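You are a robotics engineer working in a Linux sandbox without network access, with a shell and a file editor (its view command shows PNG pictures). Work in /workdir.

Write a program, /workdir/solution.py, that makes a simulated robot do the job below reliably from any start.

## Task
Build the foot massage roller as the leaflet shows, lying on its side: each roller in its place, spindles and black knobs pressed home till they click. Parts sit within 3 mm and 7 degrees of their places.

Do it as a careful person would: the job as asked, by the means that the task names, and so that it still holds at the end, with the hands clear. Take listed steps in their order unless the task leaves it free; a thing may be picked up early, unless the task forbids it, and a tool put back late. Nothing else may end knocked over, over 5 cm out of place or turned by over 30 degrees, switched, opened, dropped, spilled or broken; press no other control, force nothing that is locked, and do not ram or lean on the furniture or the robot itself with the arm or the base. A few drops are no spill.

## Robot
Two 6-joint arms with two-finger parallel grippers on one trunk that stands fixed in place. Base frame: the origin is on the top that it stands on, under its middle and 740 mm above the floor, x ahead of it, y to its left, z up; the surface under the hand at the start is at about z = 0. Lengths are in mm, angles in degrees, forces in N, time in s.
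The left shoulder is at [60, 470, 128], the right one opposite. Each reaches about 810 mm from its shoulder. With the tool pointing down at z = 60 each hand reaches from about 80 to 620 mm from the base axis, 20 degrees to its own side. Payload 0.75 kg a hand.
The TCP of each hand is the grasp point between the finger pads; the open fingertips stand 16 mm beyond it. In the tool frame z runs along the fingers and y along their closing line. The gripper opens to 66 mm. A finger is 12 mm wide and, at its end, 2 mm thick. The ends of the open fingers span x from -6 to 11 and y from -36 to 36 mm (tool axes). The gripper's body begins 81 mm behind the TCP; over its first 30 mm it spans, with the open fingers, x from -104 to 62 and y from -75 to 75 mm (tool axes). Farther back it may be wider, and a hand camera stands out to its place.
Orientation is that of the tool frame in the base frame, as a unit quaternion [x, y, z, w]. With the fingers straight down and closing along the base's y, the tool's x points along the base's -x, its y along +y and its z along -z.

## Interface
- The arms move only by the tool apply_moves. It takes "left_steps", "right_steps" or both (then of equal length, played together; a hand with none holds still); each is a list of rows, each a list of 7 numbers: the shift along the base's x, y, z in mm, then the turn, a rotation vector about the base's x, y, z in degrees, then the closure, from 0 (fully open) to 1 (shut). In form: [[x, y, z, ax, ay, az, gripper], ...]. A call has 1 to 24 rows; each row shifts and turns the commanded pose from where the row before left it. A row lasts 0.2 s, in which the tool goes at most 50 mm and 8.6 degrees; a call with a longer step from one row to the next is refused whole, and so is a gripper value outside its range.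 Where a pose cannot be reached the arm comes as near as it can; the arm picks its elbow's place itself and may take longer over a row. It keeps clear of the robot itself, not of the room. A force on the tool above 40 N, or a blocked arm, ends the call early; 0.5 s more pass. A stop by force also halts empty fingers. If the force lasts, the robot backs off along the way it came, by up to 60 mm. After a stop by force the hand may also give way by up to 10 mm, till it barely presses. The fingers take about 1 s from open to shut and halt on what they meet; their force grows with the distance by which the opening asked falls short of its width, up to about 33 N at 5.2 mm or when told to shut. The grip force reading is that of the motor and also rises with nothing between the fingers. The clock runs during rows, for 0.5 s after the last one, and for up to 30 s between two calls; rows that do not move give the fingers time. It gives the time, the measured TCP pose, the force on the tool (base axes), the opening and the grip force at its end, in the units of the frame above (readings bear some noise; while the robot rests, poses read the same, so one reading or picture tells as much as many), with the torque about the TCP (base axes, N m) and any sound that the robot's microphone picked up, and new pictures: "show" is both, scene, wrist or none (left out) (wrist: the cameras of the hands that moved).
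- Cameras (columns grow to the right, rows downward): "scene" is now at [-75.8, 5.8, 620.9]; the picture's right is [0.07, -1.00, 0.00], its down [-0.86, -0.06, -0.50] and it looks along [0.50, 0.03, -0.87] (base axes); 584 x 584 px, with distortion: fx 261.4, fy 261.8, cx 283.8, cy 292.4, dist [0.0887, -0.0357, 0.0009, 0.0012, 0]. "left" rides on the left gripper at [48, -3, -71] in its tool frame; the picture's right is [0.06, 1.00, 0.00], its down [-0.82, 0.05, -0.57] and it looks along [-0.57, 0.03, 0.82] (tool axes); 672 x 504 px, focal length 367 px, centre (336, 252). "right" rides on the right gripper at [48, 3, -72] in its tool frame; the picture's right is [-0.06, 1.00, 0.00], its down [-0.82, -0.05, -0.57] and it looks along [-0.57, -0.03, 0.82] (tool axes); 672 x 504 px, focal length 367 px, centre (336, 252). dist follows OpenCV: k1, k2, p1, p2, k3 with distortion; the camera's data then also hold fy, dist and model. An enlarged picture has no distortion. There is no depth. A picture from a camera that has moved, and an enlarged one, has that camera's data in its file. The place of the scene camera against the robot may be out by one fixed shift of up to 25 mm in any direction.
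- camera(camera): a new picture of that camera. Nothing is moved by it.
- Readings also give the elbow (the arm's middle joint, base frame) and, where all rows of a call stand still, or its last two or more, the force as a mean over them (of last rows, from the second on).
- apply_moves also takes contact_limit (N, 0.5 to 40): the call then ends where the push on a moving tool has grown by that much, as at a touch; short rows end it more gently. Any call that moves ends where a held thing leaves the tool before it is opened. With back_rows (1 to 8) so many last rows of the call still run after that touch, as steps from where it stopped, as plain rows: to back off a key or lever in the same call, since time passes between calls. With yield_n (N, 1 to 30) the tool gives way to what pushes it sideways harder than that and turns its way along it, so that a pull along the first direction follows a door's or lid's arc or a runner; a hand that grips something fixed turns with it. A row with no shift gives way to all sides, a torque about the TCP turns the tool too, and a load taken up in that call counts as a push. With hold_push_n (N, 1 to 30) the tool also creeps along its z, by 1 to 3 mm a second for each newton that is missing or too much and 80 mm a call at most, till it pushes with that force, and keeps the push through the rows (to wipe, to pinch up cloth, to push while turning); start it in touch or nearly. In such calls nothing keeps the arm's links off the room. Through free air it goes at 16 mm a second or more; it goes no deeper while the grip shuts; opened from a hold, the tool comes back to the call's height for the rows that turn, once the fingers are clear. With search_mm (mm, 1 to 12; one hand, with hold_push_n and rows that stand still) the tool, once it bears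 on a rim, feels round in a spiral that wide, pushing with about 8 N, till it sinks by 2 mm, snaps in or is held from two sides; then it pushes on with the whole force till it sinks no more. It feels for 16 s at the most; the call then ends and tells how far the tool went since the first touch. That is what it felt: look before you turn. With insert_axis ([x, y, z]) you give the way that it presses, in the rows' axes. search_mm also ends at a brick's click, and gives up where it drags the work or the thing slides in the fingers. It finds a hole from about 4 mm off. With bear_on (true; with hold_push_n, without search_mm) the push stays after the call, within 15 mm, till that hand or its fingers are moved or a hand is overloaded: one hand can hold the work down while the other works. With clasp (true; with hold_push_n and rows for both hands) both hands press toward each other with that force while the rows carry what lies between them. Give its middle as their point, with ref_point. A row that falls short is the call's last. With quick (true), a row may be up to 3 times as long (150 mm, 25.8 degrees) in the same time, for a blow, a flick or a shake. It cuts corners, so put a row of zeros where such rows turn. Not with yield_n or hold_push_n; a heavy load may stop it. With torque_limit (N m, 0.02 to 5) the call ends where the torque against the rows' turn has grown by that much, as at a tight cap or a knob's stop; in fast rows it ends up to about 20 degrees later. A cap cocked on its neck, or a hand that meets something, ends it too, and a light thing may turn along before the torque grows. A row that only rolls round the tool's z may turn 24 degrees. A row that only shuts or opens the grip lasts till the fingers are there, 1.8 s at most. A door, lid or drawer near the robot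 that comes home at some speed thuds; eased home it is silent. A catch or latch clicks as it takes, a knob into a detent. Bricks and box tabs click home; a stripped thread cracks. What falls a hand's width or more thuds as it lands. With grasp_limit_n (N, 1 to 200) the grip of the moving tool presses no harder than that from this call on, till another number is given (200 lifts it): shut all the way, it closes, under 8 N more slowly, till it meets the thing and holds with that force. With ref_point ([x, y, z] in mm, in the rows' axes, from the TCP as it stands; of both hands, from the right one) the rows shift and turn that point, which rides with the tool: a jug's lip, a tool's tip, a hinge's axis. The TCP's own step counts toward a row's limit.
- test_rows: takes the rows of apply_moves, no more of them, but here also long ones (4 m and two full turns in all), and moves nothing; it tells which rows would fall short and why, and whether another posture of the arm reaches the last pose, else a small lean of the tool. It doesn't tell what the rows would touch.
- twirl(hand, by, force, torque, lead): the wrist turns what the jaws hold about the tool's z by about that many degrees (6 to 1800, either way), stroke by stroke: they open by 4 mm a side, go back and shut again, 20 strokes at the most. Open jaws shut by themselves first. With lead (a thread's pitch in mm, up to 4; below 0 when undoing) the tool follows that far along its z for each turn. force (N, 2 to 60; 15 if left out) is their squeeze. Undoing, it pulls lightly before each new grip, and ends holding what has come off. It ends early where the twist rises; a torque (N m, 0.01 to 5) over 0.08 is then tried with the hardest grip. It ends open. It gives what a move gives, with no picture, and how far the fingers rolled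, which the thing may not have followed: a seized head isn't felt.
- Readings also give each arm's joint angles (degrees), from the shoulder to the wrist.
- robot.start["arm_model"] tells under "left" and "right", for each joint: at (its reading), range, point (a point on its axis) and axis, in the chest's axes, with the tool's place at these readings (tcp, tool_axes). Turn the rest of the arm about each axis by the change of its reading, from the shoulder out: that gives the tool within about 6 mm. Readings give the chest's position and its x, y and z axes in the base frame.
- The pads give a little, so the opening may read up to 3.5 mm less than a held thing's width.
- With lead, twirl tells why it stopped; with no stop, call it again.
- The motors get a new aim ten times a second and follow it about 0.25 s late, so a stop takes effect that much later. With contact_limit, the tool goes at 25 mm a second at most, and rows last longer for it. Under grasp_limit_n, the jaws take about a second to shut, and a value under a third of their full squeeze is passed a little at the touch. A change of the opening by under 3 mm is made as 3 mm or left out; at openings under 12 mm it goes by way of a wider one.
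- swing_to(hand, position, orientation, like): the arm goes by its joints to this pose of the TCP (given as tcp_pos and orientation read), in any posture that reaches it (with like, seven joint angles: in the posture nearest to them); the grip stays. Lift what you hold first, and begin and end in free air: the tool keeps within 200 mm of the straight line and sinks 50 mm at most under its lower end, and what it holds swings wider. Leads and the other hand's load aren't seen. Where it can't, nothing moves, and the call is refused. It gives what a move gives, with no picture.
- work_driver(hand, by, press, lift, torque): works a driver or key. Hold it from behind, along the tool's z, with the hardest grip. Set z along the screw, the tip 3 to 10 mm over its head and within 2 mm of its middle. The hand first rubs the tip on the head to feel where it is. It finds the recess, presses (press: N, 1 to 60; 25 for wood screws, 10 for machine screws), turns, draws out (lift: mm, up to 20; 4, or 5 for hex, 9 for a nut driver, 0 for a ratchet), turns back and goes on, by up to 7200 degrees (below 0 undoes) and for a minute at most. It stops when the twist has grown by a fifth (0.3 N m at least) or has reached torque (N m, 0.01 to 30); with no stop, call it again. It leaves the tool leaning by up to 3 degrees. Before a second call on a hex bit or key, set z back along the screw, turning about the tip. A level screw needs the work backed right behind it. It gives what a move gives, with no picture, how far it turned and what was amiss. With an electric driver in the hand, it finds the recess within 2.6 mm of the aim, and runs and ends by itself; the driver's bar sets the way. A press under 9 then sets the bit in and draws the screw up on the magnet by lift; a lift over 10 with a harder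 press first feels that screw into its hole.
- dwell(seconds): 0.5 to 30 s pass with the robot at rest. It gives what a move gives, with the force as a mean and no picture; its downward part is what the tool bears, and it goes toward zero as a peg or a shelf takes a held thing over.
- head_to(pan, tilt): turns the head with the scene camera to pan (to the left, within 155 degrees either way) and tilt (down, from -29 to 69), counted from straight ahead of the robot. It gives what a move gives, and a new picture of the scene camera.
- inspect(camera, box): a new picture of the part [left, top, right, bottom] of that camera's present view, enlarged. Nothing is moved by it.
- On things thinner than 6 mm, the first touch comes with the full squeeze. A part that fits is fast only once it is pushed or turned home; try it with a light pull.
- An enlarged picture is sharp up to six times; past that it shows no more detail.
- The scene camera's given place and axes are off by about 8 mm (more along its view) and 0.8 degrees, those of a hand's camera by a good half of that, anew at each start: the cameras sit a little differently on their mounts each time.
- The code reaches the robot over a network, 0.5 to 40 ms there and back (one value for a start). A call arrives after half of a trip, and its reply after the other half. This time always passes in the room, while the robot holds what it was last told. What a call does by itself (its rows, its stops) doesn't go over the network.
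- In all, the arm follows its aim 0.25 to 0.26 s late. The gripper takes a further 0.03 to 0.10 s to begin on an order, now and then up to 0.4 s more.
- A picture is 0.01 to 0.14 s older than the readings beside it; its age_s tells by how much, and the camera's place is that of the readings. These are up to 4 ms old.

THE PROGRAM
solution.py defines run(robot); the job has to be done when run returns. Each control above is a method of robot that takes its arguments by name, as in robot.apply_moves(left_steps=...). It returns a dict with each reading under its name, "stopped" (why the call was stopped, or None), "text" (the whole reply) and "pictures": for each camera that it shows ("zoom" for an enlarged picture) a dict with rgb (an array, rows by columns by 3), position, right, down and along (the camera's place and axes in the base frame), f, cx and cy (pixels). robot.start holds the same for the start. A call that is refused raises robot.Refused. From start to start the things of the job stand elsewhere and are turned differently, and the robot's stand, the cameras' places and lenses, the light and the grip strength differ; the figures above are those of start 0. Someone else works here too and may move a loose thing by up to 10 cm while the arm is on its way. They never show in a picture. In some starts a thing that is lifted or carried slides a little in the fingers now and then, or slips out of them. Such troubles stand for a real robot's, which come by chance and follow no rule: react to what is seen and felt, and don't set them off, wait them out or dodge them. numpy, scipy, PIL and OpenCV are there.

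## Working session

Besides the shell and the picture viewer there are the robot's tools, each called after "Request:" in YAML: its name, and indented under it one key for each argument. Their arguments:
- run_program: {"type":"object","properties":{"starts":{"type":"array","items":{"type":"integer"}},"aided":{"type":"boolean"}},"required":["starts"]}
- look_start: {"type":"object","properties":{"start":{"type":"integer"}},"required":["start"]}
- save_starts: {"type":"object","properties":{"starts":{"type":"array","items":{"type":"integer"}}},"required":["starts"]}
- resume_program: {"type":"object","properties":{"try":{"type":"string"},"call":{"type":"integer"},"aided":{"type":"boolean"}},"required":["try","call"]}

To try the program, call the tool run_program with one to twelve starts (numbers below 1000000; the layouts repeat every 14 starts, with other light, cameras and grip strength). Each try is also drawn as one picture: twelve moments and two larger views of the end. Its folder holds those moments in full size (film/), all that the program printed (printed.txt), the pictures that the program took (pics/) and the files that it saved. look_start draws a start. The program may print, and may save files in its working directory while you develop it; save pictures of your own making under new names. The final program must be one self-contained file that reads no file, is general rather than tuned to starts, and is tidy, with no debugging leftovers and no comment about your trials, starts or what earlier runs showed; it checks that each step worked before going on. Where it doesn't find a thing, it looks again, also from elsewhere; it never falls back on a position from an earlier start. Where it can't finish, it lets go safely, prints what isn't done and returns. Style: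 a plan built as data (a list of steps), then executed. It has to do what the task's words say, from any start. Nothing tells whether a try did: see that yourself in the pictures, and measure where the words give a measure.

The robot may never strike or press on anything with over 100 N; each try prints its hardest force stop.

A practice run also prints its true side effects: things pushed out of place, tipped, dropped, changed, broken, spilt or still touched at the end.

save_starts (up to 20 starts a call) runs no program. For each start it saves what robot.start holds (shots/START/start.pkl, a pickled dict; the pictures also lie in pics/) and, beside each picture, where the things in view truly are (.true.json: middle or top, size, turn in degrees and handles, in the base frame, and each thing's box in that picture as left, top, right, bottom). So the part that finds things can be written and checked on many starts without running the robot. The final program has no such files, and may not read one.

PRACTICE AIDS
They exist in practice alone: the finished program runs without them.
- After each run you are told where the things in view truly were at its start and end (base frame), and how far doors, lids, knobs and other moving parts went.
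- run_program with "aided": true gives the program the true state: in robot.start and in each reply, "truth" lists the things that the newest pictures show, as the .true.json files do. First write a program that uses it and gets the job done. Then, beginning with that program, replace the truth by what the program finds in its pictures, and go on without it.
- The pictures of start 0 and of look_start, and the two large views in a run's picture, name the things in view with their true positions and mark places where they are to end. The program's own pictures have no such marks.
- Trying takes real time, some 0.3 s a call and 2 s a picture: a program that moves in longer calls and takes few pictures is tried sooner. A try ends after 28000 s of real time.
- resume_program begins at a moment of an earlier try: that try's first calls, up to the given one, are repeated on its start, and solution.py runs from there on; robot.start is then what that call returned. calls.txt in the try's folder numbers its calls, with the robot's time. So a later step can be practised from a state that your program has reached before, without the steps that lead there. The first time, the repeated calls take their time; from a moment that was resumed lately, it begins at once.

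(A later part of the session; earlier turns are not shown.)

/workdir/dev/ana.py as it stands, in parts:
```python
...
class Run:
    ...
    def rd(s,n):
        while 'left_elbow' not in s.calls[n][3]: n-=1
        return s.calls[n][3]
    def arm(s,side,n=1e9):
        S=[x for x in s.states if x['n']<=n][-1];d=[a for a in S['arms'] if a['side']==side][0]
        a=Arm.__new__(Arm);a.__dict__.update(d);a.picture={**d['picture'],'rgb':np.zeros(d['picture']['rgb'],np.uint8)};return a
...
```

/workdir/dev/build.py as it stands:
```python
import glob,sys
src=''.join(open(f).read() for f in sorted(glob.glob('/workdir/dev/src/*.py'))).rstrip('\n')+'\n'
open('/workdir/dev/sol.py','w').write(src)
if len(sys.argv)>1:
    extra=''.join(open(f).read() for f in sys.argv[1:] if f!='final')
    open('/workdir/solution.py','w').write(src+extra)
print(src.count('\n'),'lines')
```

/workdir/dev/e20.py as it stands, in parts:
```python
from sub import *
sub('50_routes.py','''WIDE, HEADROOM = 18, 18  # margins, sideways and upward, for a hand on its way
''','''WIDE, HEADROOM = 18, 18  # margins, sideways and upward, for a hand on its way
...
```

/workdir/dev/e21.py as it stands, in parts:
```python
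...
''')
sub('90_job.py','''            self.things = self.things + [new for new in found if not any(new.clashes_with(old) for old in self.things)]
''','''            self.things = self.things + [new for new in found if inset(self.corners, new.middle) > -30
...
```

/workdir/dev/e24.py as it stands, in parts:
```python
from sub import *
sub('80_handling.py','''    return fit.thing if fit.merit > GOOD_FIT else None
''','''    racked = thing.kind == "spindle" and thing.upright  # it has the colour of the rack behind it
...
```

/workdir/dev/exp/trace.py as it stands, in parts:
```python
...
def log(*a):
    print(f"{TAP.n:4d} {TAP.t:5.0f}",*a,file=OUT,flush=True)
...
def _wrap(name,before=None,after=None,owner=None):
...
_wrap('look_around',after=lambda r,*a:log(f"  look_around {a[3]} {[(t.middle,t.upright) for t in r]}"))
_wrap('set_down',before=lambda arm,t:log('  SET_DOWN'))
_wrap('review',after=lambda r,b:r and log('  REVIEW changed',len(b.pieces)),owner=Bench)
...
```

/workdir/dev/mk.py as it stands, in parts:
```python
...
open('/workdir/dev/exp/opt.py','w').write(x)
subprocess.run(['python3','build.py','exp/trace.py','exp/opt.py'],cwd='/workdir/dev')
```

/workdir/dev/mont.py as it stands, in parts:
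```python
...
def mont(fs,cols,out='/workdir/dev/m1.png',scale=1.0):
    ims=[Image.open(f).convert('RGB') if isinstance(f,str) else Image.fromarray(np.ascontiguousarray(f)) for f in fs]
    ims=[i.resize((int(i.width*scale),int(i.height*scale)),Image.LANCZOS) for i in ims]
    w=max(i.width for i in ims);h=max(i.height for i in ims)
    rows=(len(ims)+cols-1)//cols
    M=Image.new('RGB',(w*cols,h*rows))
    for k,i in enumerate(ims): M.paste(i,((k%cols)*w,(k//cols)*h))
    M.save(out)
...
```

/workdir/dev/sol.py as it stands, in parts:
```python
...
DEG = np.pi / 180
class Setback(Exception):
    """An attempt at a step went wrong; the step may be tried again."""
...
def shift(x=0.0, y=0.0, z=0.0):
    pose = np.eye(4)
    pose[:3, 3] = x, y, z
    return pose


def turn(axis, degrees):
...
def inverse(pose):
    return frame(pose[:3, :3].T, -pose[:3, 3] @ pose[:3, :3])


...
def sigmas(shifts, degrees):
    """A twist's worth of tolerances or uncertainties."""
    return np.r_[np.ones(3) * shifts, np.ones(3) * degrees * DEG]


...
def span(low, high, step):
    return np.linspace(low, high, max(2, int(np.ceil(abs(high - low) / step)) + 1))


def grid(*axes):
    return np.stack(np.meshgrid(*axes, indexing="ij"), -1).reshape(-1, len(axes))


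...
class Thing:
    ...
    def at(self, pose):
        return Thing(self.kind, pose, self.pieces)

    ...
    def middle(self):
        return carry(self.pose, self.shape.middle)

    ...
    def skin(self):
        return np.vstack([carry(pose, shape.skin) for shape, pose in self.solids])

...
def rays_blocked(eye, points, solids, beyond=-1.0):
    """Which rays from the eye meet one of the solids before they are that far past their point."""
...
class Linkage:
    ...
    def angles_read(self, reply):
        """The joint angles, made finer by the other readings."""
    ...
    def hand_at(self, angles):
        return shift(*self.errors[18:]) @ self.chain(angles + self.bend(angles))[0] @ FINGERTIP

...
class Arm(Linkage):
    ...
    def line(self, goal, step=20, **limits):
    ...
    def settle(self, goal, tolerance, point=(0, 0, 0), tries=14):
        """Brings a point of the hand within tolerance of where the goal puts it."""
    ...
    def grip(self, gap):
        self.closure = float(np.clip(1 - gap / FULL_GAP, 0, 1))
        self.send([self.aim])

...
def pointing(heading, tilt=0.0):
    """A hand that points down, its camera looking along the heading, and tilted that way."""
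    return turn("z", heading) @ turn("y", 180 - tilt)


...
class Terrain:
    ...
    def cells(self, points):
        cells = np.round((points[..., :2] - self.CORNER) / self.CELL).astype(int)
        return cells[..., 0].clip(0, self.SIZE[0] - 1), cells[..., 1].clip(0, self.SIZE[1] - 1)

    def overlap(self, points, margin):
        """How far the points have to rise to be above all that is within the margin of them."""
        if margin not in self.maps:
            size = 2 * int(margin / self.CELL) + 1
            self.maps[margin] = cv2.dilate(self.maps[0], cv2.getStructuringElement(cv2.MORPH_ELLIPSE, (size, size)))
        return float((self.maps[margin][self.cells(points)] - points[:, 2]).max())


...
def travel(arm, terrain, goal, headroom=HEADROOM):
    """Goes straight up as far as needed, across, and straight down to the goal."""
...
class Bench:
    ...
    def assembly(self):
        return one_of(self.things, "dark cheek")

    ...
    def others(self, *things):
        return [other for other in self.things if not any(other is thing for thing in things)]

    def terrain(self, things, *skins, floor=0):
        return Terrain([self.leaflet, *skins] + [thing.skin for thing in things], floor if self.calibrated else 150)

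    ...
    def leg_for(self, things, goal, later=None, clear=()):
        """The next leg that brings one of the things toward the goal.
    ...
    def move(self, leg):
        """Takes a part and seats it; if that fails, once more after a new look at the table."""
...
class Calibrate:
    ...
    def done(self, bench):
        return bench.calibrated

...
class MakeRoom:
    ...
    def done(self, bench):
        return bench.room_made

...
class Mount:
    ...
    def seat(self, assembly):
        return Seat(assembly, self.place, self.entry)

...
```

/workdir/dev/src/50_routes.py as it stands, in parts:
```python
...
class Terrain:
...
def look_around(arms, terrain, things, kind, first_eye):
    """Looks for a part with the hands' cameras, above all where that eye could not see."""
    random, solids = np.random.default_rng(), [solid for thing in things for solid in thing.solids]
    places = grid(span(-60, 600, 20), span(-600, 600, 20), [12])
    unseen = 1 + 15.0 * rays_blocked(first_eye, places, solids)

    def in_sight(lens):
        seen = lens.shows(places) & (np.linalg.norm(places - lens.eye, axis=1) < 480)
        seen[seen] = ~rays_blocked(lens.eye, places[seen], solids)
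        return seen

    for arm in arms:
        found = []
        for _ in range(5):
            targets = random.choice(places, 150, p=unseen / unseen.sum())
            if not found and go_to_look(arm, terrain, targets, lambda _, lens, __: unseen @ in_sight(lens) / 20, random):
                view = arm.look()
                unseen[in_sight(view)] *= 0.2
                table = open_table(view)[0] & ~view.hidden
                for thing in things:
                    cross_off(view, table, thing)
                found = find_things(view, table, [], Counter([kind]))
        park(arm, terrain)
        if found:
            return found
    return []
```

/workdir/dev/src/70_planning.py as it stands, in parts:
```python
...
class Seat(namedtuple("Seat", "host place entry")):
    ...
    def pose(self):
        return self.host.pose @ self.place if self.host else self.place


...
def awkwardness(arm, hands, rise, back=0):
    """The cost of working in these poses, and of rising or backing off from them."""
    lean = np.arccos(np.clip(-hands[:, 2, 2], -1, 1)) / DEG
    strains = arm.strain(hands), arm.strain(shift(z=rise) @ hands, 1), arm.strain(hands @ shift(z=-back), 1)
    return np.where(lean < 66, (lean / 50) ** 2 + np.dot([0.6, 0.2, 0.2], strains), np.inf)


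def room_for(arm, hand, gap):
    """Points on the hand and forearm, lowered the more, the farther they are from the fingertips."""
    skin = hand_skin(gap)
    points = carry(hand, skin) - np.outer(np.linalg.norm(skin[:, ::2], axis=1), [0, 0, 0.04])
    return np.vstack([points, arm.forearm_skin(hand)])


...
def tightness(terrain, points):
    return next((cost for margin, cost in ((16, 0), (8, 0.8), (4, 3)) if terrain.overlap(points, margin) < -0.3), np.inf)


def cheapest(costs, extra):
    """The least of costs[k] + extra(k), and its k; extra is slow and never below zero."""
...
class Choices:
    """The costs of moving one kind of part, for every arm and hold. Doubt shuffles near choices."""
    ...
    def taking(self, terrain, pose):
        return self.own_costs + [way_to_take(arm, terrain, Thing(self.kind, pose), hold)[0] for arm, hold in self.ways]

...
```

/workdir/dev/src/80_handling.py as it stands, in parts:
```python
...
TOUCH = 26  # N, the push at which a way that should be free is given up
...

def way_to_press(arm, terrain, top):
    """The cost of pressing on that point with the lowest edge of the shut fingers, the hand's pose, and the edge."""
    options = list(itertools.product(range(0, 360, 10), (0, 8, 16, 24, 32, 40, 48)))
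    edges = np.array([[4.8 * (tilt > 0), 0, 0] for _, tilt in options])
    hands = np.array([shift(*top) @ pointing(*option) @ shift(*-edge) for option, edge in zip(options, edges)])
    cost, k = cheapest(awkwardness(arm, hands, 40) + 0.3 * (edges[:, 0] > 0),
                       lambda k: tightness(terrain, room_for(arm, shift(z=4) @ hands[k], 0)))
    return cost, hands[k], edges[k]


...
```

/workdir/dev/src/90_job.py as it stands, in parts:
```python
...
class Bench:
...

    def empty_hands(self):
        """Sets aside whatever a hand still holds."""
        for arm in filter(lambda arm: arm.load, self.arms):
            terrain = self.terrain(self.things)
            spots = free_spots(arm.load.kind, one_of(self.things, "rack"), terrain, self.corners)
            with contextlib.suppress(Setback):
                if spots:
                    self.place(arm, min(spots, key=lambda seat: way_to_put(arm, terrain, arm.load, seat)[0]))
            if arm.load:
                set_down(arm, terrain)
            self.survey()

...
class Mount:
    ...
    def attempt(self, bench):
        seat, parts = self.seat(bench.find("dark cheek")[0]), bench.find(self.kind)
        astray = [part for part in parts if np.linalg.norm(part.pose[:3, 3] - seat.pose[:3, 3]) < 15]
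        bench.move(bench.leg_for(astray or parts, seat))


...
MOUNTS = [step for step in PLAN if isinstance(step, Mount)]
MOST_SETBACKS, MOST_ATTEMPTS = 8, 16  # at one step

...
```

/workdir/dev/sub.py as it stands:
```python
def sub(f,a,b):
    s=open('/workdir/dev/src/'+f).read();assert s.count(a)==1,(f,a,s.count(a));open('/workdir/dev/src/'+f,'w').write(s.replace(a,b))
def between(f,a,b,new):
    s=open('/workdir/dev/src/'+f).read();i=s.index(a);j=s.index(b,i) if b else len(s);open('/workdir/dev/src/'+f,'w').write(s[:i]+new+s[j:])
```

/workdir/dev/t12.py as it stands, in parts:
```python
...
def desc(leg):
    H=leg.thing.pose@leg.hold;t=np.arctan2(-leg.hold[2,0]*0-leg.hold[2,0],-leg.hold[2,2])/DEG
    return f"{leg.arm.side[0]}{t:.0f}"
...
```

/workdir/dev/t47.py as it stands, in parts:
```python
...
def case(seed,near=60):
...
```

```bash
cd /workdir/dev; sleep 570; cut -c1-170 drop0.txt
```

```text
0 st12 ball r [288.  88.] rel[-68.  63.] up0 dir67 gap20 1s FAIL
1 st10 spool  [219. 197.] rel[-149.  -62.] up0 dir-89 gap35 13s [spoo:l75/1 219,197>337,75] spoo:l48/4
2 st5 ribbed [184. 189.] rel[-176.  -33.] up0 dir148 gap55 1s ribb:l55/7
3 st1 spindl [126. -40.] rel[  47. -109.] up0 dir-102 gap13 1s FAIL
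4 st18 knob [344.  26.] rel[-12.  74.] up1 dir0 gap38 1s l30
5 st16 knob [326.   9.] rel[ 4. 55.] up-1 dir-172 gap19 1s FAIL
6 st10 spool  [196. -79.] rel[127. -67.] up0 dir-72 gap18 13s [spoo:r90/1 196,-79>348,-347] spoo:r48/4
7 st12 ball r [323. -19.] rel[-41.  78.] up0 dir-116 gap36 11s [ball:r75/3 323,-19>347,-356] ball:r48/3
8 st6 spool  [210. -37.] rel[ 41. -65.] up0 dir10 gap21 1s FAIL
9 st17 knob [ 320. -111.] rel[122.  70.] up-1 dir-27 gap47 31s FAIL
10 st19 knob [261. 152.] rel[-143.    1.] up0 dir113 gap29 1s FAIL
11 st2 spindl [285. 115.] rel[-125.   35.] up0 dir17 gap21 9s [spin:l90/4 285,115>418,307] spin:l55/3
12 st5 ribbed [299.  22.] rel[-7. 90.] up0 dir12 gap47 14s [ribb:r55/3 299,22>284,-307] ribb:r10/2v47
13 st17 knob [214.  11.] rel[-43. -35.] up0 dir117 gap6 1s FAIL
14 st16 knob [201. 122.] rel[-123.  -49.] up0 dir136 gap19 1s FAIL
15 st13 ribbed [201.  53.] rel[-80. -58.] up0 dir-46 gap5 1s FAIL
16 st11 ball r [376.  98.] rel[-60. 101.] up0 dir-58 gap59 14s [ball:l90/0 376,98>351,189] ball:l48/4v50
17 st16 knob [208. -43.] rel[ 47. -67.] up0 dir6 gap37 1s FAIL
18 st7 studde [ 301. -132.] rel[73. 84.] up0 dir-76 gap42 11s [stud:r90/0 301,-132>354,-342] r48
19 st8 ribbed [281.  26.] rel[-14.  72.] up0 dir-179 gap32 1s FAIL
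20 st5 ribbed [294. -31.] rel[-23.  53.] up0 dir5 gap13 1s FAIL
21 st15 pale c [368. 106.] rel[-118.  110.] up1 dir0 gap43 3s pale:l10s5/4
22 st7 studde [356. -66.] rel[82. 79.] up0 dir-177 gap39 1s stud:r61/3
23 st13 ribbed [301. -18.] rel[19. 58.] up0 dir6 gap16 1s FAIL
24 st6 spool  [149.  86.] rel[-104.  -60.] up0 dir-93 gap2 1s FAIL
25 st3 spindl [184. -58.] rel[107. -81.] up0 dir161 gap33 11s [spin:l75/5 184,-58>374,120] l55
26 st9 studde [172.  30.] rel[-20. -58.] up0 dir60 gap17 1s FAIL
27 st13 ribbed [199. 152.] rel[-139.  -61.] up0 dir-107 gap32 12s [ribb:l90/1 199,152>204,259] ribb:l61/4
28 st17 knob [ 234. -124.] rel[126.   1.] up0 dir-20 gap14 14s knob:r-35/9
29 st1 spindl [321.  71.] rel[-128.   53.] up0 dir98 gap14 10s [spin:l90/2 321,71>194,200] spin:l55/3
30 st4 ball r [315.  67.] rel[-66.  63.] up0 dir4 gap23 10s ball:l-50/8
31 st18 knob [311. -27.] rel[69. 44.] up0 dir79 gap13 1s FAIL
32 st3 spindl [ 142. -104.] rel[111. -99.] up0 dir-143 gap59 7s [spin:r61/4 142,-104>318,169] l0
33 st8 ribbed [201. 154.] rel[-140.  -19.] up0 dir11 gap21 9s [ribb:l75/4 201,154>253,327] l48
34 st0 spindl [288.  76.] rel[-73.  35.] up0 dir-161 gap7 1s FAIL
35 st6 spool  [333. -17.] rel[15. 90.] up0 dir-103 gap37 7s [spoo:r90/0 333,-17>348,-347] r55
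36 st3 spindl [156.  -9.] rel[ -9. -72.] up0 dir176 gap34 1s FAIL
37 st14 studde [ 154. -130.] rel[133. -70.] up0 dir50 gap35 0s stud:r55/3
38 st9 studde [170. 132.] rel[-105.  -90.] up1 dir0 gap44 1s l0
39 st10 spool  [ 159. -162.] rel[138. -45.] up0 dir-85 gap23 8s [spoo:r90/1 159,-162>348,-336] r48
40 st14 studde [ 189. -173.] rel[167. -51.] up0 dir0 gap52 0s stud:r48/4
41 st19 knob [ 144. -133.] rel[121. -89.] up0 dir-159 gap52 9s [knob:r125/3 144,-133>346,-364] r48
42 st15 pale c [223. 215.] rel[-204.  -45.] up1 dir0 gap24 1s pale:l10/0
43 st13 ribbed [ 196. -120.] rel[169. -65.] up0 dir22 gap58 0s ribb:r55/5
44 st2 spindl [359. 129.] rel[-113.   97.] up0 dir93 gap15 7s [spin:l90/2 359,129>179,327] l55
45 st11 ball r [214. 103.] rel[-132.  -58.] up0 dir90 gap28 8s [ball:l90/2 214,103>213,387] ball:l61/7v59
46 st18 knob [226. -10.] rel[ 57. -42.] up0 dir3 gap12 1s FAIL
47 st14 studde [311. -21.] rel[21. 68.] up1 dir0 gap28 1s r30
48 st7 studde [198. 101.] rel[-102.  -51.] up0 dir82 gap3 1s FAIL
49 st7 studde [204. 131.] rel[-118.  -54.] up0 dir162 gap13 9s [stud:l55/7 204,131>303,-79] r30
```

```bash
cd /workdir/dev; cat > t48.py <<'E'
from ana import *
np.set_printoptions(precision=0,suppress=True)
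for d,n in (('040_start54',84),('042_start56',82),('043_start81',781),('044_start90',386)):
    R=Run(d);side='left' if 'left_steps' in R.calls[n][2] else 'right';A=R.arm(side,n);print(d)
    for k in range(n-3,n+1):
        r=R.rd(k);print('  ',k,r['time_s'],A.hand_at(A.angles_read(r))[:3,3],r[side+'_finger_gap'],len(R.calls[k][2].get(side+'_steps',[])),(r.get('stopped') or '')[:20],r.get('heard'))
E
python3 t48.py; python3 - <<'E'
import re,glob
# in-hand shifts seen at first measure
out=[]
for f in sorted(glob.glob('/workdir/runs/04*/trace.txt')):
    L=[l for l in open(f) if 'measure_load' in l or 'took' in l];prev=''
    for l in L:
        if 'took' in prev and 'measure_load' in l:
            v=[float(x) for x in re.findall(r'-?\d+\.\d*',l[l.index('d[' ,l.index(' s0') if ' s0' in l else l.index(' s1')):])]
            if (v[0]**2+v[1]**2+v[2]**2)**.5>5.5 or max(map(abs,v[3:5]))>6: out.append(f[14:25]+l.strip()[10:])
        prev=l
print(len(out));print('\n'.join(out[:25]))
E
```

```text
040_start54
   81 190.7 [124.  -9.   5.] 66.1 2  None
   82 192.5 [123.  -9.   6.] 42.3 2  None
   83 193.8 [124.  -9.  23.] 42.3 3  None
   84 196.0 [129. -42.  58.] 0.0 24 stopped in row 6 (ri None
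042_start56
   79 198.1 [140.   4.   5.] 65.9 2  None
   80 199.0 [139.   5.   6.] 65.9 2  None
   81 200.3 [140.   6.   6.] 42.2 2  None
   82 202.2 [139.   7.  27.] 0.0 3 stopped in row 3 (ri None
043_start81
   778 1148.1 [367. 374.   6.] 66.0 2  None
   779 1149.4 [367. 373.   6.] 42.1 2  None
   780 1150.7 [367. 374.  23.] 42.1 3  None
   781 1153.6 [321. 292.  78.] 0.0 24 stopped in row 10 (l None
044_start90
   383 560.0 [181. 200.  13.] 48.8 2  None
   384 561.3 [181. 200.  13.] 31.6 2  None
   385 562.6 [182. 199.  35.] 31.6 3  None
   386 564.9 [222. 132. 125.] 0.0 14 stopped in row 7 (le None
10
040_start51    measure_load pale cheek e0.88 c0.88 s0.62 d[-0.3  3.  -6.1][-0.9  0.1  0. ]
040_start53    measure_load pale cheek e0.81 c0.82 s0.77 d[ 1.3 -7.7 -1.7][-0.3 -0.1 -0.1]
042_start64    measure_load studded roller e0.53 c0.88 s0.89 d[ 0.   0.6 -2.3][-7.4 -3.4  0. ]
042_start67    measure_load pale cheek e0.80 c0.84 s0.76 d[ 0.5 -5.4 -2.7][ 0.4  0.  -0.3]
043_start76    measure_load ribbed roller e0.83 c0.98 s0.82 d[ -0.    0.3 -14.6][ 0.5  0.2 -0. ]
044_start85    measure_load ball roller e0.76 c0.84 s0.77 d[5.1 1.9 2.1][-0.4 -0.8 -0. ]
044_start86    measure_load studded roller e0.63 c0.86 s0.87 d[ 1.2  3.4 -1.9][-6.8  2.2  0.1]
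044_start92    measure_load ribbed roller e0.76 c0.93 s0.79 d[  0.2   1.  -14.1][-3.   0.8  0. ]
044_start94    measure_load spool roller e0.97 c0.97 s0.64 d[ 0.2  0.9 -6.8][7.  1.4 0. ]
044_start95    measure_load pale cheek e0.87 c0.79 s0.76 d[-2.5 -4.5 -2.2][ 0.2 -0.   0. ]
```

```bash
cd /workdir/dev; cat > e25.py <<'E'
from sub import *
open('/workdir/dev/src/70_planning.py','a').write('''

def way_to_shove(arms, terrain, bare, thing):
    """An arm, and the start and end of a stroke of its shut fingers that pushes the part into the open.

    bare is the terrain without the part.
    """
    random, choices, costs, strokes = np.random.default_rng(), Choices(arms, thing.kind), [], []
    core = (0.7 * thing.skin[::9] + 0.3 * thing.middle) * [1, 1, 0]
    for bearing, length in grid(range(0, 360, 15), (40, 80, 130)):
        way = turn("z", bearing)[:3, 0]
        if bare.overlap(np.vstack([core + gone * way for gone in span(10, length, 10)]), 0) > 1:
            continue
        outlook = min(choices.taking(bare, shift(*length * way) @ thing.pose).min(), 15) + length / 80
        rear = thing.middle * [1, 1, 0.75] + way * ((thing.skin - thing.middle) @ way).min()
        for arm, lead in itertools.product(arms, (10, 18)):
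            starts = np.array([shift(*np.maximum(rear - lead * way, [-np.inf, -np.inf, 7])) @ pointing(heading, tilt)
                               @ turn("z", roll) for heading, tilt, roll in random.uniform(0, (360, 62, 360), (300, 3))])
            ends = shift(*(lead + length) * way) @ starts
            costs += list(outlook + np.maximum(awkwardness(arm, starts, 65), awkwardness(arm, ends, 65)))
            strokes += [(arm, start, end) for start, end in zip(starts, ends)]

    def extra(k):
        arm, start, end = strokes[k]
        cost = tightness(terrain, room_for(arm, start, 0))
        for share in (1, 0.75, 0.5, 0.25) * np.isfinite(cost):
            cost = max(cost, tightness(bare, room_for(arm, start + share * (end - start), 0)))
        return cost

    cost, k = cheapest(costs, extra)
    if np.isinf(cost):
        raise Setback(f"no way is found to move the {thing.kind}")
    return strokes[k]
''')
E
python3 e25.py; sed -i 's/ \* np.isfinite(cost):/ if np.isfinite(cost) else ():/' src/70_planning.py; python3 build.py; cat > t49.py <<'E'
from t47 import *
def one(seed):
    B,step,th,gap,stage=case(seed);t0=time.time();o=[];L=inverse(B.assembly.pose)@th.pose@shift(*th.shape.middle)
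    try:
        for k in range(6):
            cur=[t for t in B.things if t.kind==th.kind][-1]
            try: leg=B.leg_for([cur],step.seat(B.assembly))
            except Setback:
                t1=time.time();arm,a,b=way_to_shove(B.arms,B.terrain(B.things),B.terrain(B.others(cur)),cur);d=(b-a)[:3,3];n=np.linalg.norm(d)
                o.append(f"<{arm.side[0]} {d[:2].round()} z{a[:3,2].round(1)} {time.time()-t1:.0f}s>");B.things=B.others(cur)+[cur.at(shift(*d*(n-14)/n)@cur.pose)];continue
            B.out=[];B.move(leg);o+=B.out or [desc(leg)]
            if step.done(B):break
        else: o.append('LOOP')
    except Setback as e:o.append('FAIL')
    return f"{seed} st{stage} {th.kind[:6]} {th.middle[:2].round()} rel{L[:2,3].round()} up{th.pose[2,2]:.0f} dir{np.arctan2(L[1,2],L[0,2])/DEG:.0f} gap{gap:.0f} "+' '.join(o)
if __name__=='__main__':
    seeds=[int(a) for a in sys.argv[1:]] if len(sys.argv)>3 else range(int(sys.argv[1]),int(sys.argv[2]))
    with Pool(2) as p:
        for l in p.imap(one,seeds): print(l,flush=True)
E
export OMP_NUM_THREADS=1; timeout 570 python3 t49.py $(grep FAIL drop0.txt | cut -d' ' -f1) | cut -c1-220
```

```text
2145 lines
0 st12 ball r [288.  88.] rel[-68.  63.] up0 dir67 gap20 <l [ 41. -41.] z[-0.3 -0.2 -0.9] 3s> [ball:l90/1 319,57>238,274] l61
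3 st1 spindl [126. -40.] rel[  47. -109.] up0 dir-102 gap13 <l [ 0. 90.] z[-0.3 -0.4 -0.9] 4s> l55
5 st16 knob [326.   9.] rel[ 4. 55.] up-1 dir-172 gap19 <l [ 15. -56.] z[-0.5 -0.4 -0.8] 14s> <l [ 29. -50.] z[-0.4 -0.6 -0.7] 12s> [knob:r145/4 360,-71>346,-364] r48
8 st6 spool  [210. -37.] rel[ 41. -65.] up0 dir10 gap21 <r [-15. -56.] z[ 0.1  0.  -1. ] 4s> spoo:r55/8v50
9 st17 knob [ 320. -111.] rel[122.  70.] up-1 dir-27 gap47 <r [  0. -98.] z[-0.  -0.1 -1. ] 11s> <r [ 29. -50.] z[ 0. -0. -1.] 11s> <r [  0. -58.] z[-0. -0. -1.] 11s> <r [ 15. -56.] z[-0.1 -0.1 -1. ] 13s> <r [  0. -58.] 
10 st19 knob [261. 152.] rel[-143.    1.] up0 dir113 gap29 FAIL
13 st17 knob [214.  11.] rel[-43. -35.] up0 dir117 gap6 FAIL
14 st16 knob [201. 122.] rel[-123.  -49.] up0 dir136 gap19 <l [-95.  25.] z[-0.1 -0.5 -0.9] 10s> knob:l61/3
15 st13 ribbed [201.  53.] rel[-80. -58.] up0 dir-46 gap5 <l [-41. -41.] z[-0.2 -0.6 -0.8] 14s> <l [ 0. 98.] z[-0.  -0.2 -1. ] 8s> ribb:l61/4
17 st16 knob [208. -43.] rel[ 47. -67.] up0 dir6 gap37 FAIL
19 st8 ribbed [281.  26.] rel[-14.  72.] up0 dir-179 gap32 <l [-50.  29.] z[-0.2 -0.2 -1. ] 4s> FAIL
20 st5 ribbed [294. -31.] rel[-23.  53.] up0 dir5 gap13 <r [49. 85.] z[-0.1  0.5 -0.9] 4s> ribb:l61/8v59
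23 st13 ribbed [301. -18.] rel[19. 58.] up0 dir6 gap16 <r [ 38. 143.] z[-0.4  0.5 -0.7] 8s> ribb:l61/6
24 st6 spool  [149.  86.] rel[-104.  -60.] up0 dir-93 gap2 <l [-50. -29.] z[-0.2 -0.4 -0.9] 8s> <l [ 0. 98.] z[-0.3 -0.3 -0.9] 5s> spoo:l61/11v80
26 st9 studde [172.  30.] rel[-20. -58.] up0 dir60 gap17 FAIL
31 st18 knob [311. -27.] rel[69. 44.] up0 dir79 gap13 <r [-49. -85.] z[-0.3  0.6 -0.8] 5s> knob:r-50/6
34 st0 spindl [288.  76.] rel[-73.  35.] up0 dir-161 gap7 <l [ 0. 50.] z[-0.  -0.1 -1. ] 6s> [spin:l75/1 288,112>181,208] l61
36 st3 spindl [156.  -9.] rel[ -9. -72.] up0 dir176 gap34 <r [15. 56.] z[-0.2  0.1 -1. ] 8s> <l [ 15. -56.] z[-0.1 -0.  -1. ] 7s> <l [ 29. -50.] z[-0.3 -0.6 -0.7] 9s> FAIL
46 st18 knob [226. -10.] rel[ 57. -42.] up0 dir3 gap12 FAIL
48 st7 studde [198. 101.] rel[-102.  -51.] up0 dir82 gap3 <l [-41. -41.] z[-0.2 -0.3 -0.9] 7s> <l [-25.  95.] z[-0. -0. -1.] 5s> [stud:l75/1 145,151>352,386] stud:l48/8v71
```

```bash
cd /workdir/dev; cat > e26.py <<'E'
from sub import *
between('70_planning.py','def way_to_shove',None,'''def hands_at(arm, terrain, point, most=150):
    """Some poses, turned any way, in which the shut fingers can be at the point."""
    turns = np.random.default_rng().uniform(0, (360, 62, 360), (12000, 3))
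    hands = shift(*point) @ np.array([pointing(heading, tilt) @ turn("z", roll) for heading, tilt, roll in turns])
    reached = hands[np.isfinite(awkwardness(arm, hands, 65))]
    clear = (hand for hand in reached if terrain.overlap(room_for(arm, hand, 0), 4) < 0)
    return np.array(list(itertools.islice(clear, most))).reshape(-1, 4, 4)


def way_to_shove(arms, terrain, bare, thing):
    """An arm, and the start and end of a stroke of its shut fingers that pushes the part into the open.

    bare is the terrain without the part.
    """
    choices, costs, strokes = Choices(arms, thing.kind), [], []
    hands = {arm: hands_at(arm, bare, [*thing.middle[:2], max(7, 0.75 * thing.middle[2])]) for arm in arms}
    core = (0.7 * thing.skin[::9] + 0.3 * thing.middle) * [1, 1, 0]
    for bearing, length in grid(range(0, 360, 15), (40, 80, 130)):
        way = turn("z", bearing)[:3, 0]
        if bare.overlap(np.vstack([core + gone * way for gone in span(10, length, 10)]), 0) > 1:
            continue
        outlook = min(choices.taking(bare, shift(*length * way) @ thing.pose).min(), 15) + length / 80
        rear = ((thing.skin - thing.middle) @ way).min()
        for arm, lead in itertools.product(arms, (10, 18)):
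            starts, ends = shift(*(rear - lead) * way) @ hands[arm], shift(*(rear + length) * way) @ hands[arm]
            costs += list(outlook + np.maximum(awkwardness(arm, starts, 65), awkwardness(arm, ends, 65)))
            strokes += [(arm, start, end) for start, end in zip(starts, ends)]

    def extra(k):
        arm, start, end = strokes[k]
        cost = tightness(terrain, room_for(arm, start, 0))
        for share in (1, 0.75, 0.5, 0.25) if np.isfinite(cost) else ():
            cost = max(cost, tightness(bare, room_for(arm, start + share * (end - start), 0)))
        return cost

    cost, k = cheapest(costs, extra)
    if np.isinf(cost):
        raise Setback(f"no way is found to push the {thing.kind} clear")
    return strokes[k]
''')
E
python3 e26.py; python3 build.py; sed -i 's/B.things=B.others(cur)+\[cur.at(shift(\*d/B.doubt+=1;B.things=B.others(cur)+[cur.at(shift(*d/' t49.py; export OMP_NUM_THREADS=1; timeout 570 python3 t49.py 9 10 13 17 19 26 36 46 15 24| cut -c1-250
```

```text
2153 lines
9 st17 knob [ 320. -111.] rel[122.  70.] up-1 dir-27 gap47 <r [  0. -98.] z[-0. -0. -1.] 10s> [knob:r0/0 263,-242>335,-145] r10
10 st19 knob [261. 152.] rel[-143.    1.] up0 dir113 gap29 FAIL
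13 st17 knob [214.  11.] rel[-43. -35.] up0 dir117 gap6 FAIL
17 st16 knob [208. -43.] rel[ 47. -67.] up0 dir6 gap37 FAIL
19 st8 ribbed [281.  26.] rel[-14.  72.] up0 dir-179 gap32 <l [ 50. -29.] z[-0.3 -0.1 -1. ] 4s> ribb:l61/5
26 st9 studde [172.  30.] rel[-20. -58.] up0 dir60 gap17 FAIL
36 st3 spindl [156.  -9.] rel[ -9. -72.] up0 dir176 gap34 <r [  0. 148.] z[-0.1  0.4 -0.9] 7s> [spin:l90/2 156,125>287,400] spin:l55/3
46 st18 knob [226. -10.] rel[ 57. -42.] up0 dir3 gap12 FAIL
15 st13 ribbed [201.  53.] rel[-80. -58.] up0 dir-46 gap5 <l [-15. -56.] z[-0.3 -0.7 -0.6] 11s> <l [ 13. -48.] z[ 0.1 -0.3 -0.9] 8s> FAIL
24 st6 spool  [149.  86.] rel[-104.  -60.] up0 dir-93 gap2 <l [-25.  95.] z[-0.  -0.4 -0.9] 6s> spoo:l61/10v80
```

```bash
cd /workdir/dev; cat > t50.py <<'E'
from t47 import *
ims=[]
for seed in map(int,sys.argv[1:]):
    B,step,th,gap,stage=case(seed);bare=B.terrain(B.others(th))
    H={a.side:hands_at(a,bare,[*th.middle[:2],max(7,.75*th.middle[2])]) for a in B.arms}
    core=(0.7*th.skin[::9]+0.3*th.middle)*[1,1,0]
    ways=[b for b in range(0,360,15) if bare.overlap(np.vstack([core+g*turn('z',b)[:3,0] for g in span(10,40,10)]),0)<1]
    print(seed,{k:(len(v),v[:,:3,2].mean(0).round(1) if len(v) else 0) for k,v in H.items()},ways)
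    m=B.terrain(B.things).maps[0].clip(0,160);im=cv2.applyColorMap(np.uint8(np.sqrt(m/160)*255),cv2.COLORMAP_TURBO)
    c=bare.cells(th.middle);cv2.circle(im,(int(c[1]),int(c[0])),14,(255,255,255));ims.append(cv2.resize(im[210:470,260:540][::-1,::-1],None,fx=1.5,fy=1.5)[...,::-1].copy())
mont(ims,3,'m1.png')
E
sed -i '1a from dbg import mont' t50.py; python3 t50.py 10 13 17 26 46 15 2>&1 | grep -v Warn
```

```text
10 {'left': (3, array([ 0.5, -0.1, -0.8])), 'right': (0, 0)} [150, 165, 180, 195, 210, 225, 240, 315, 330, 345]
13 {'left': (0, 0), 'right': (0, 0)} [90, 105, 120, 135, 150, 165, 180, 195, 210, 225, 240, 255]
17 {'left': (0, 0), 'right': (10, array([ 0.1,  0.5, -0.8]))} [15, 30, 45, 60, 75, 90, 105, 120, 135, 150, 165, 180, 195, 210, 225, 240, 255, 270, 285, 300, 315]
26 {'left': (7, array([-0. , -0.2, -1. ])), 'right': (4, array([-0. ,  0.4, -0.9]))} [75, 90, 105, 120, 135, 150, 165, 180, 195, 210, 225, 240, 255, 270, 285, 300]
46 {'left': (0, 0), 'right': (0, 0)} [75, 90, 105, 120, 135, 150, 165, 180, 195, 210, 225, 240, 255]
15 {'left': (150, array([-0.1, -0.5, -0.8])), 'right': (1, array([-0. , -0.1, -1. ]))} [45, 60, 75, 90, 105, 120, 135, 150, 165, 180, 195, 210, 225, 240, 255, 270, 285]
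```

View /workdir/dev/m1.png

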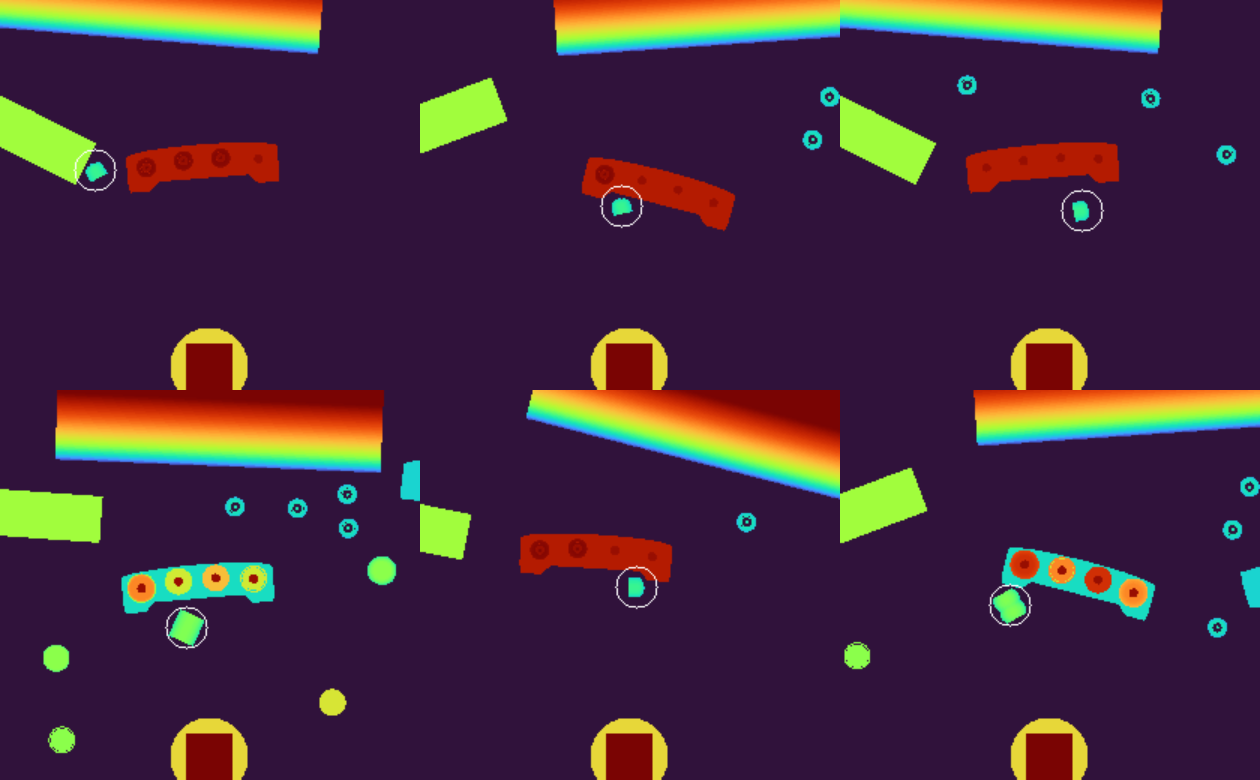

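```bash
cd /workdir/dev; cat > e27.py <<'E'
from sub import *
sub('80_handling.py','''def way_to_press(arm''','''def shove(arm, terrain, start, end):
    """Pushes a part along the table, slowly, with the shut fingers."""
    arm.grip(0)
    travel(arm, terrain, shift(z=45) @ start)
    arm.settle(shift(z=45) @ start, sigmas(2, 2))
    arm.line(shift(z=4) @ start, 12, contact_limit=TOUCH)
    arm.settle(start, sigmas(1.5, 2))
    arm.line(end, 8, contact_limit=TOUCH)
    arm.line(shift(z=60) @ end, 12)


def way_to_press(arm''')
sub('90_job.py','''        bench.move(bench.leg_for(astray or parts, seat))
''','''        try:
            leg = bench.leg_for(astray or parts, seat)
        except Setback:
            bench.push_clear(parts)
            raise
        bench.move(leg)
''')
sub('90_job.py','''    def empty_hands(self):''','''    def push_clear(self, things):
        """Pushes one of the things, which no hand can get round, into the open."""
        terrain = self.terrain(self.things)
        for thing in things:
            stroke = thing.middle[2] < 30 and way_to_shove(self.arms, terrain, self.terrain(self.others(thing)), thing)
            if stroke:
                return shove(terrain, *stroke)

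    def empty_hands(self):''')
sub('80_handling.py','def shove(arm, terrain, start, end):','def shove(terrain, arm, start, end):')
sub('70_planning.py','''    if np.isinf(cost):
        raise Setback(f"no way is found to push the {thing.kind} clear")
    return strokes[k]
''','''    return strokes[k] if np.isfinite(cost) else None
''')
sub('70_planning.py','''"""An arm, and the start and end of a stroke of its shut fingers that pushes the part into the open.
''','''"""An arm, and the start and end of a stroke of its shut fingers that pushes the part into the open, if any.
''')
s=open('exp/trace.py').read()
s=s.replace("_wrap('set_down'","_wrap('shove',before=lambda t,arm,a,b:log(f'  SHOVE {arm.side} {a[:3,3]} {b[:3,3]} z{a[:3,2]}'))\n_wrap('set_down'")
open('exp/trace.py','w').write(s)
E
python3 e27.py; python3 mk.py setbacks=5 resume=044_start90:714 stop="studded roller of layer 3"; cat mk.py
```

```text
2175 lines
"""mk.py [stop=<text>] [resume=<run>:<call>]"""
import sys,subprocess,pickle,base64
o=dict(a.split('=',1) for a in sys.argv[1:]);x=''
if 'stop' in o: x+=f"STOP=lambda step,b:{o['stop']!r} in step.name\n"
if 'setbacks' in o: x+=f"STOP=lambda step,b:b.doubt>={o['setbacks']}"+(f" or {o['stop']!r} in step.name" if 'stop' in o else '')+"\n"
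if 'resume' in o:
    r,n=o['resume'].split(':');S=[s for s in pickle.load(open(f'/workdir/runs/{r}/log.pkl','rb'))['states'] if s['n']==int(n)][0]
    x+=f"RESUME={base64.b64encode(pickle.dumps(S))!r}\n"
if 'patch' in o: x+=open(o['patch']).read()
open('/workdir/dev/exp/opt.py','w').write(x)
subprocess.run(['python3','build.py','exp/trace.py','exp/opt.py'],cwd='/workdir/dev')
```

Request:
resume_program:
  try: "044_start90"
  call: 714

```text
start 90: the program ran to its end; ended at 1280 s after 106 calls; force stops 0; side effects: none; picture: runs/045_start90/film.png
truly, at the start (base frame, mm): dark cheek middle [268.0, 44.0, 8.0], turned -94.0 degrees; pale cheek middle [161.0, 43.0, 7.0], turned -102.0 degrees; ball roller middle [217.0, 285.0, 18.0], turned -105.0 degrees; ribbed roller middle [66.0, 182.0, 18.0], turned -115.0 degrees; ball roller middle [23.0, 298.0, 18.0], turned -107.0 degrees; ribbed roller middle [235.0, -138.0, 18.0], turned -108.0 degrees; studded roller middle [138.0, 263.0, 18.0], turned -63.0 degrees; ribbed roller middle [180.0, 200.0, 18.0], turned -97.0 degrees; spool roller middle [8.0, -95.0, 27.0], turned -64.0 degrees; spool roller middle [156.0, -309.0, 27.0], turned -106.0 degrees; studded roller middle [126.0, -106.0, 18.0], turned -61.0 degrees; ball roller middle [205.0, -202.0, 18.0], turned -92.0 degrees; studded roller middle [105.0, -231.0, 18.0], turned -53.0 degrees; wooden spindle middle [322.0, 372.0, 78.0], turned -103.0 degrees; end knob middle [311.0, -87.0, 10.0], turned -96.0 degrees; wooden spindle middle [312.0, 329.0, 78.0], turned -103.0 degrees
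truly, at the end (base frame, mm): dark cheek middle [264.0, 44.0, 8.0], turned -95.0 degrees; pale cheek middle [161.0, 43.0, 7.0], turned -102.0 degrees; ball roller middle [275.0, 118.0, 34.0], turned 173.0 degrees; ribbed roller middle [275.0, 118.0, 70.0], turned -69.0 degrees; ball roller middle [275.0, 118.0, 106.0], turned -4.0 degrees; ribbed roller middle [275.0, 68.0, 34.0], turned -173.0 degrees; studded roller middle [275.0, 67.0, 70.0], turned -105.0 degrees; ribbed roller middle [175.0, -136.0, 16.0], turned -166.0 degrees; spool roller middle [270.0, 18.0, 97.0], turned -91.0 degrees; spool roller middle [270.0, 19.0, 43.0], turned 137.0 degrees; studded roller middle [261.0, -31.0, 34.0], turned -78.0 degrees; ball roller middle [261.0, -31.0, 70.0], turned -64.0 degrees; studded roller middle [105.0, -231.0, 18.0], turned -53.0 degrees; wooden spindle middle [261.0, -31.0, 76.0], turned -106.0 degrees; end knob middle [311.0, -87.0, 10.0], turned -96.0 degrees; wooden spindle middle [270.0, 18.0, 76.0], turned -125.0 degrees
the ribbed roller of layer 3 on spindle 2: no way is found to move the part
the ribbed roller of layer 3 on spindle 2: the ribbed roller is no longer where it was
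the ribbed roller of layer 3 on spindle 2: no way is found to move the part
the ribbed roller of layer 3 on spindle 2: no way is found to move the part
the ribbed roller of layer 3 on spindle 2: no way is found to move the part
halted
```

```bash
cd /workdir/dev; grep -v "dip \|wiggle" ../runs/045_start90/trace.txt | cut -c1-170 | head -70
```

```text
 717     0     measure_piece ball roller e0.80 c0.93 s1.00 d[ 0.1 -0.6 -0.1][-0.   0.1 -0. ]
 717     0   survey 9 missing {} lying ['ribbed roller'] cheek [268.6  43.4  -0.1] pieces 13
 717     0 STEP the ribbed roller of layer 3 on spindle 2 (cpu 1 mem 203)
 717     0   SETBACK no way is found to move the part
 717     0   SHOVE left [227.8 108.6  12.8] [227.8  50.6  12.8] z[ 0.3 -0.3 -0.9]
 721  1060      settled[ 1.1 -1.3  0.7  0.  -0.2  0.1] F3.3
 723  1063      settled[-1.2 -0.8 -0.6  0.5 -0.6 -0.2] F3.4
 732  1078     measure_piece ball roller e0.81 c0.94 s1.00 d[ 0.2 -0.6 -0.1][-0.   0.1 -0. ]
 732  1078   survey 8 missing {'ribbed roller': 1} lying [] cheek [268.9  43.2  -0.2] pieces 13
 732  1078 STEP the ribbed roller of layer 3 on spindle 2 (cpu 8 mem 214)
 739  1099   look_around ribbed roller [(array([-55.2, 280.3,  18. ]), np.True_)]
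 739  1099   move ribbed roller [-55.2 280.3  18. ] left tilt55 J[-73.6   6.1 151.5 -62.8  64.5 153.9] -> dark cheek [276.5  67.6  87.8]
 745  1112     spot ribbed roller e0.30 c0.42 s1.00 d[-3.7 -1.2  0.9][0. 0. 0.]
 745  1112   SETBACK the ribbed roller is no longer where it was
 752  1124     measure_piece ball roller e0.81 c0.94 s1.00 d[ 0.1 -0.5 -0.1][-0.   0.1 -0. ]
 752  1124   survey 8 missing {'ribbed roller': 1} lying [] cheek [269.   43.2  -0.2] pieces 13
 752  1124 STEP the ribbed roller of layer 3 on spindle 2 (cpu 11 mem 215)
 785  1200   look_around ribbed roller [(array([226.7,  24.5,  17. ]), np.False_)]
 785  1200   SETBACK no way is found to move the part
 788  1200     measure_piece ball roller e0.80 c0.94 s1.00 d[ 0.2 -0.5 -0.1][-0.   0.1 -0. ]
 788  1200   survey 9 missing {} lying ['ribbed roller'] cheek [268.9  43.2  -0.2] pieces 13
 788  1200 STEP the ribbed roller of layer 3 on spindle 2 (cpu 22 mem 217)
 788  1200   SETBACK no way is found to move the part
 788  1200   SHOVE left [235.3  56.3  12.8] [222.3   8.   12.8] z[ 0.3 -0.4 -0.9]
 793  1225      settled[-1.1 -1.1 -1.2  0.1 -0.4 -0.1] F3.4
 796  1229      settled[-1.1 -0.6 -0.5  0.4  0.  -0.4] F1.7
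 805  1243     measure_piece ball roller e0.80 c0.94 s1.00 d[ 0.1 -0.6 -0.1][-0.   0.1 -0. ]
 805  1243   survey 9 missing {} lying ['ribbed roller'] cheek [269.1  42.9  -0.2] pieces 13
 805  1243 STEP the ribbed roller of layer 3 on spindle 2 (cpu 29 mem 217)
 805  1243   SETBACK no way is found to move the part
 805  1243   SHOVE right [223.   27.   12.8] [ 184.7 -116.    12.8] z[ 0.2  0.1 -1. ]
 811  1261      settled[ 0.   0.8  0.9 -0.2  0.4 -0.3] F2.5
 813  1265      settled[ 1.2 -0.3  0.1 -0.3  0.1 -0.5] F3.4
 820  1279     measure_piece ball roller e0.80 c0.94 s1.00 d[ 0.1 -0.5 -0.1][ 0.   0.1 -0. ]
 820  1279   survey 9 missing {} lying ['ribbed roller'] cheek [269.2  42.9  -0.2] pieces 13
 820  1279 STEP the ribbed roller of layer 3 on spindle 2 (cpu 36 mem 219)
```

```bash
cd /workdir/dev; cat > e28.py <<'E'
from sub import *
sub('70_planning.py','''outlook = min(choices.taking(bare, shift(*length * way) @ thing.pose).min(), 15) + length / 80''','''outlook = min(choices.taking(bare, shift(*length * way) @ thing.pose).min() + length / 80, 18 - length / 40)''')
sub('50_routes.py','''span(-600, 600, 20), [12])
    unseen = 1 + 15.0 * rays_blocked(first_eye, places, solids)''','''span(-600, 600, 20), [20])
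    unseen = 1 + 50.0 * rays_blocked(first_eye, places, solids, 40)''')
sub('50_routes.py','''above all where that eye could not see."""''','''above all where that eye could not tell it from the things."""''')
sub('50_routes.py','unseen @ in_sight(lens) / 20','unseen @ in_sight(lens) / 40')
sub('90_job.py','''        try:
            leg = bench.leg_for(astray or parts, seat)
''','''        fallen = [part for part in parts if not part.upright and bench.doubt < 6]  # before the work shuts them in
        parts = astray or fallen or parts
        try:
            leg = bench.leg_for(parts, seat)
''')
sub('90_job.py','MOST_SETBACKS, MOST_ATTEMPTS = 8, 16','MOST_SETBACKS, MOST_ATTEMPTS = 12, 24')
E
python3 e28.py; python3 mk.py setbacks=8 resume=044_start90:390 stop="spool roller of layer 1"
```

```text
2177 lines
```

Request:
resume_program:
  try: "044_start90"
  call: 390

```text
start 90: the program ran to its end; ended at 747 s after 91 calls; force stops 0; side effects: none; picture: runs/046_start90/film.png
truly, at the start (base frame, mm): dark cheek middle [268.0, 44.0, 8.0], turned -94.0 degrees; pale cheek middle [161.0, 43.0, 7.0], turned -102.0 degrees; ball roller middle [217.0, 285.0, 18.0], turned -105.0 degrees; ribbed roller middle [66.0, 182.0, 18.0], turned -115.0 degrees; ball roller middle [23.0, 298.0, 18.0], turned -107.0 degrees; ribbed roller middle [235.0, -138.0, 18.0], turned -108.0 degrees; studded roller middle [138.0, 263.0, 18.0], turned -63.0 degrees; ribbed roller middle [180.0, 200.0, 18.0], turned -97.0 degrees; spool roller middle [8.0, -95.0, 27.0], turned -64.0 degrees; spool roller middle [156.0, -309.0, 27.0], turned -106.0 degrees; studded roller middle [126.0, -106.0, 18.0], turned -61.0 degrees; ball roller middle [205.0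, -202.0, 18.0], turned -92.0 degrees; studded roller middle [105.0, -231.0, 18.0], turned -53.0 degrees; wooden spindle middle [322.0, 372.0, 78.0], turned -103.0 degrees; end knob middle [311.0, -87.0, 10.0], turned -96.0 degrees; wooden spindle middle [312.0, 329.0, 78.0], turned -103.0 degrees
truly, at the end (base frame, mm): dark cheek middle [268.0, 47.0, 8.0], turned -95.0 degrees; pale cheek middle [161.0, 43.0, 7.0], turned -102.0 degrees; ball roller middle [278.0, 121.0, 34.0], turned 174.0 degrees; ribbed roller middle [66.0, 182.0, 18.0], turned -115.0 degrees; ball roller middle [23.0, 298.0, 18.0], turned -107.0 degrees; ribbed roller middle [235.0, -138.0, 18.0], turned -108.0 degrees; studded roller middle [138.0, 263.0, 18.0], turned -63.0 degrees; ribbed roller middle [278.0, 71.0, 34.0], turned -162.0 degrees; spool roller middle [8.0, -95.0, 27.0], turned -64.0 degrees; spool roller middle [156.0, -309.0, 27.0], turned -106.0 degrees; studded roller middle [126.0, -106.0, 18.0], turned -61.0 degrees; ball roller middle [205.0, -202.0, 18.0], turned -92.0 degrees; studded roller middle [105.0, -231.0, 18.0], turned -53.0 degrees; wooden spindle middle [265.0, -28.0, 76.0], turned -105.0 degrees; end knob middle [311.0, -87.0, 10.0], turned -96.0 degrees; wooden spindle middle [274.0, 22.0, 76.0], turned -124.0 degrees
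the ribbed roller of layer 1 on spindle 2: no way is found to move the part
the ribbed roller of layer 1 on spindle 2: no way is found to move the part
halted
```

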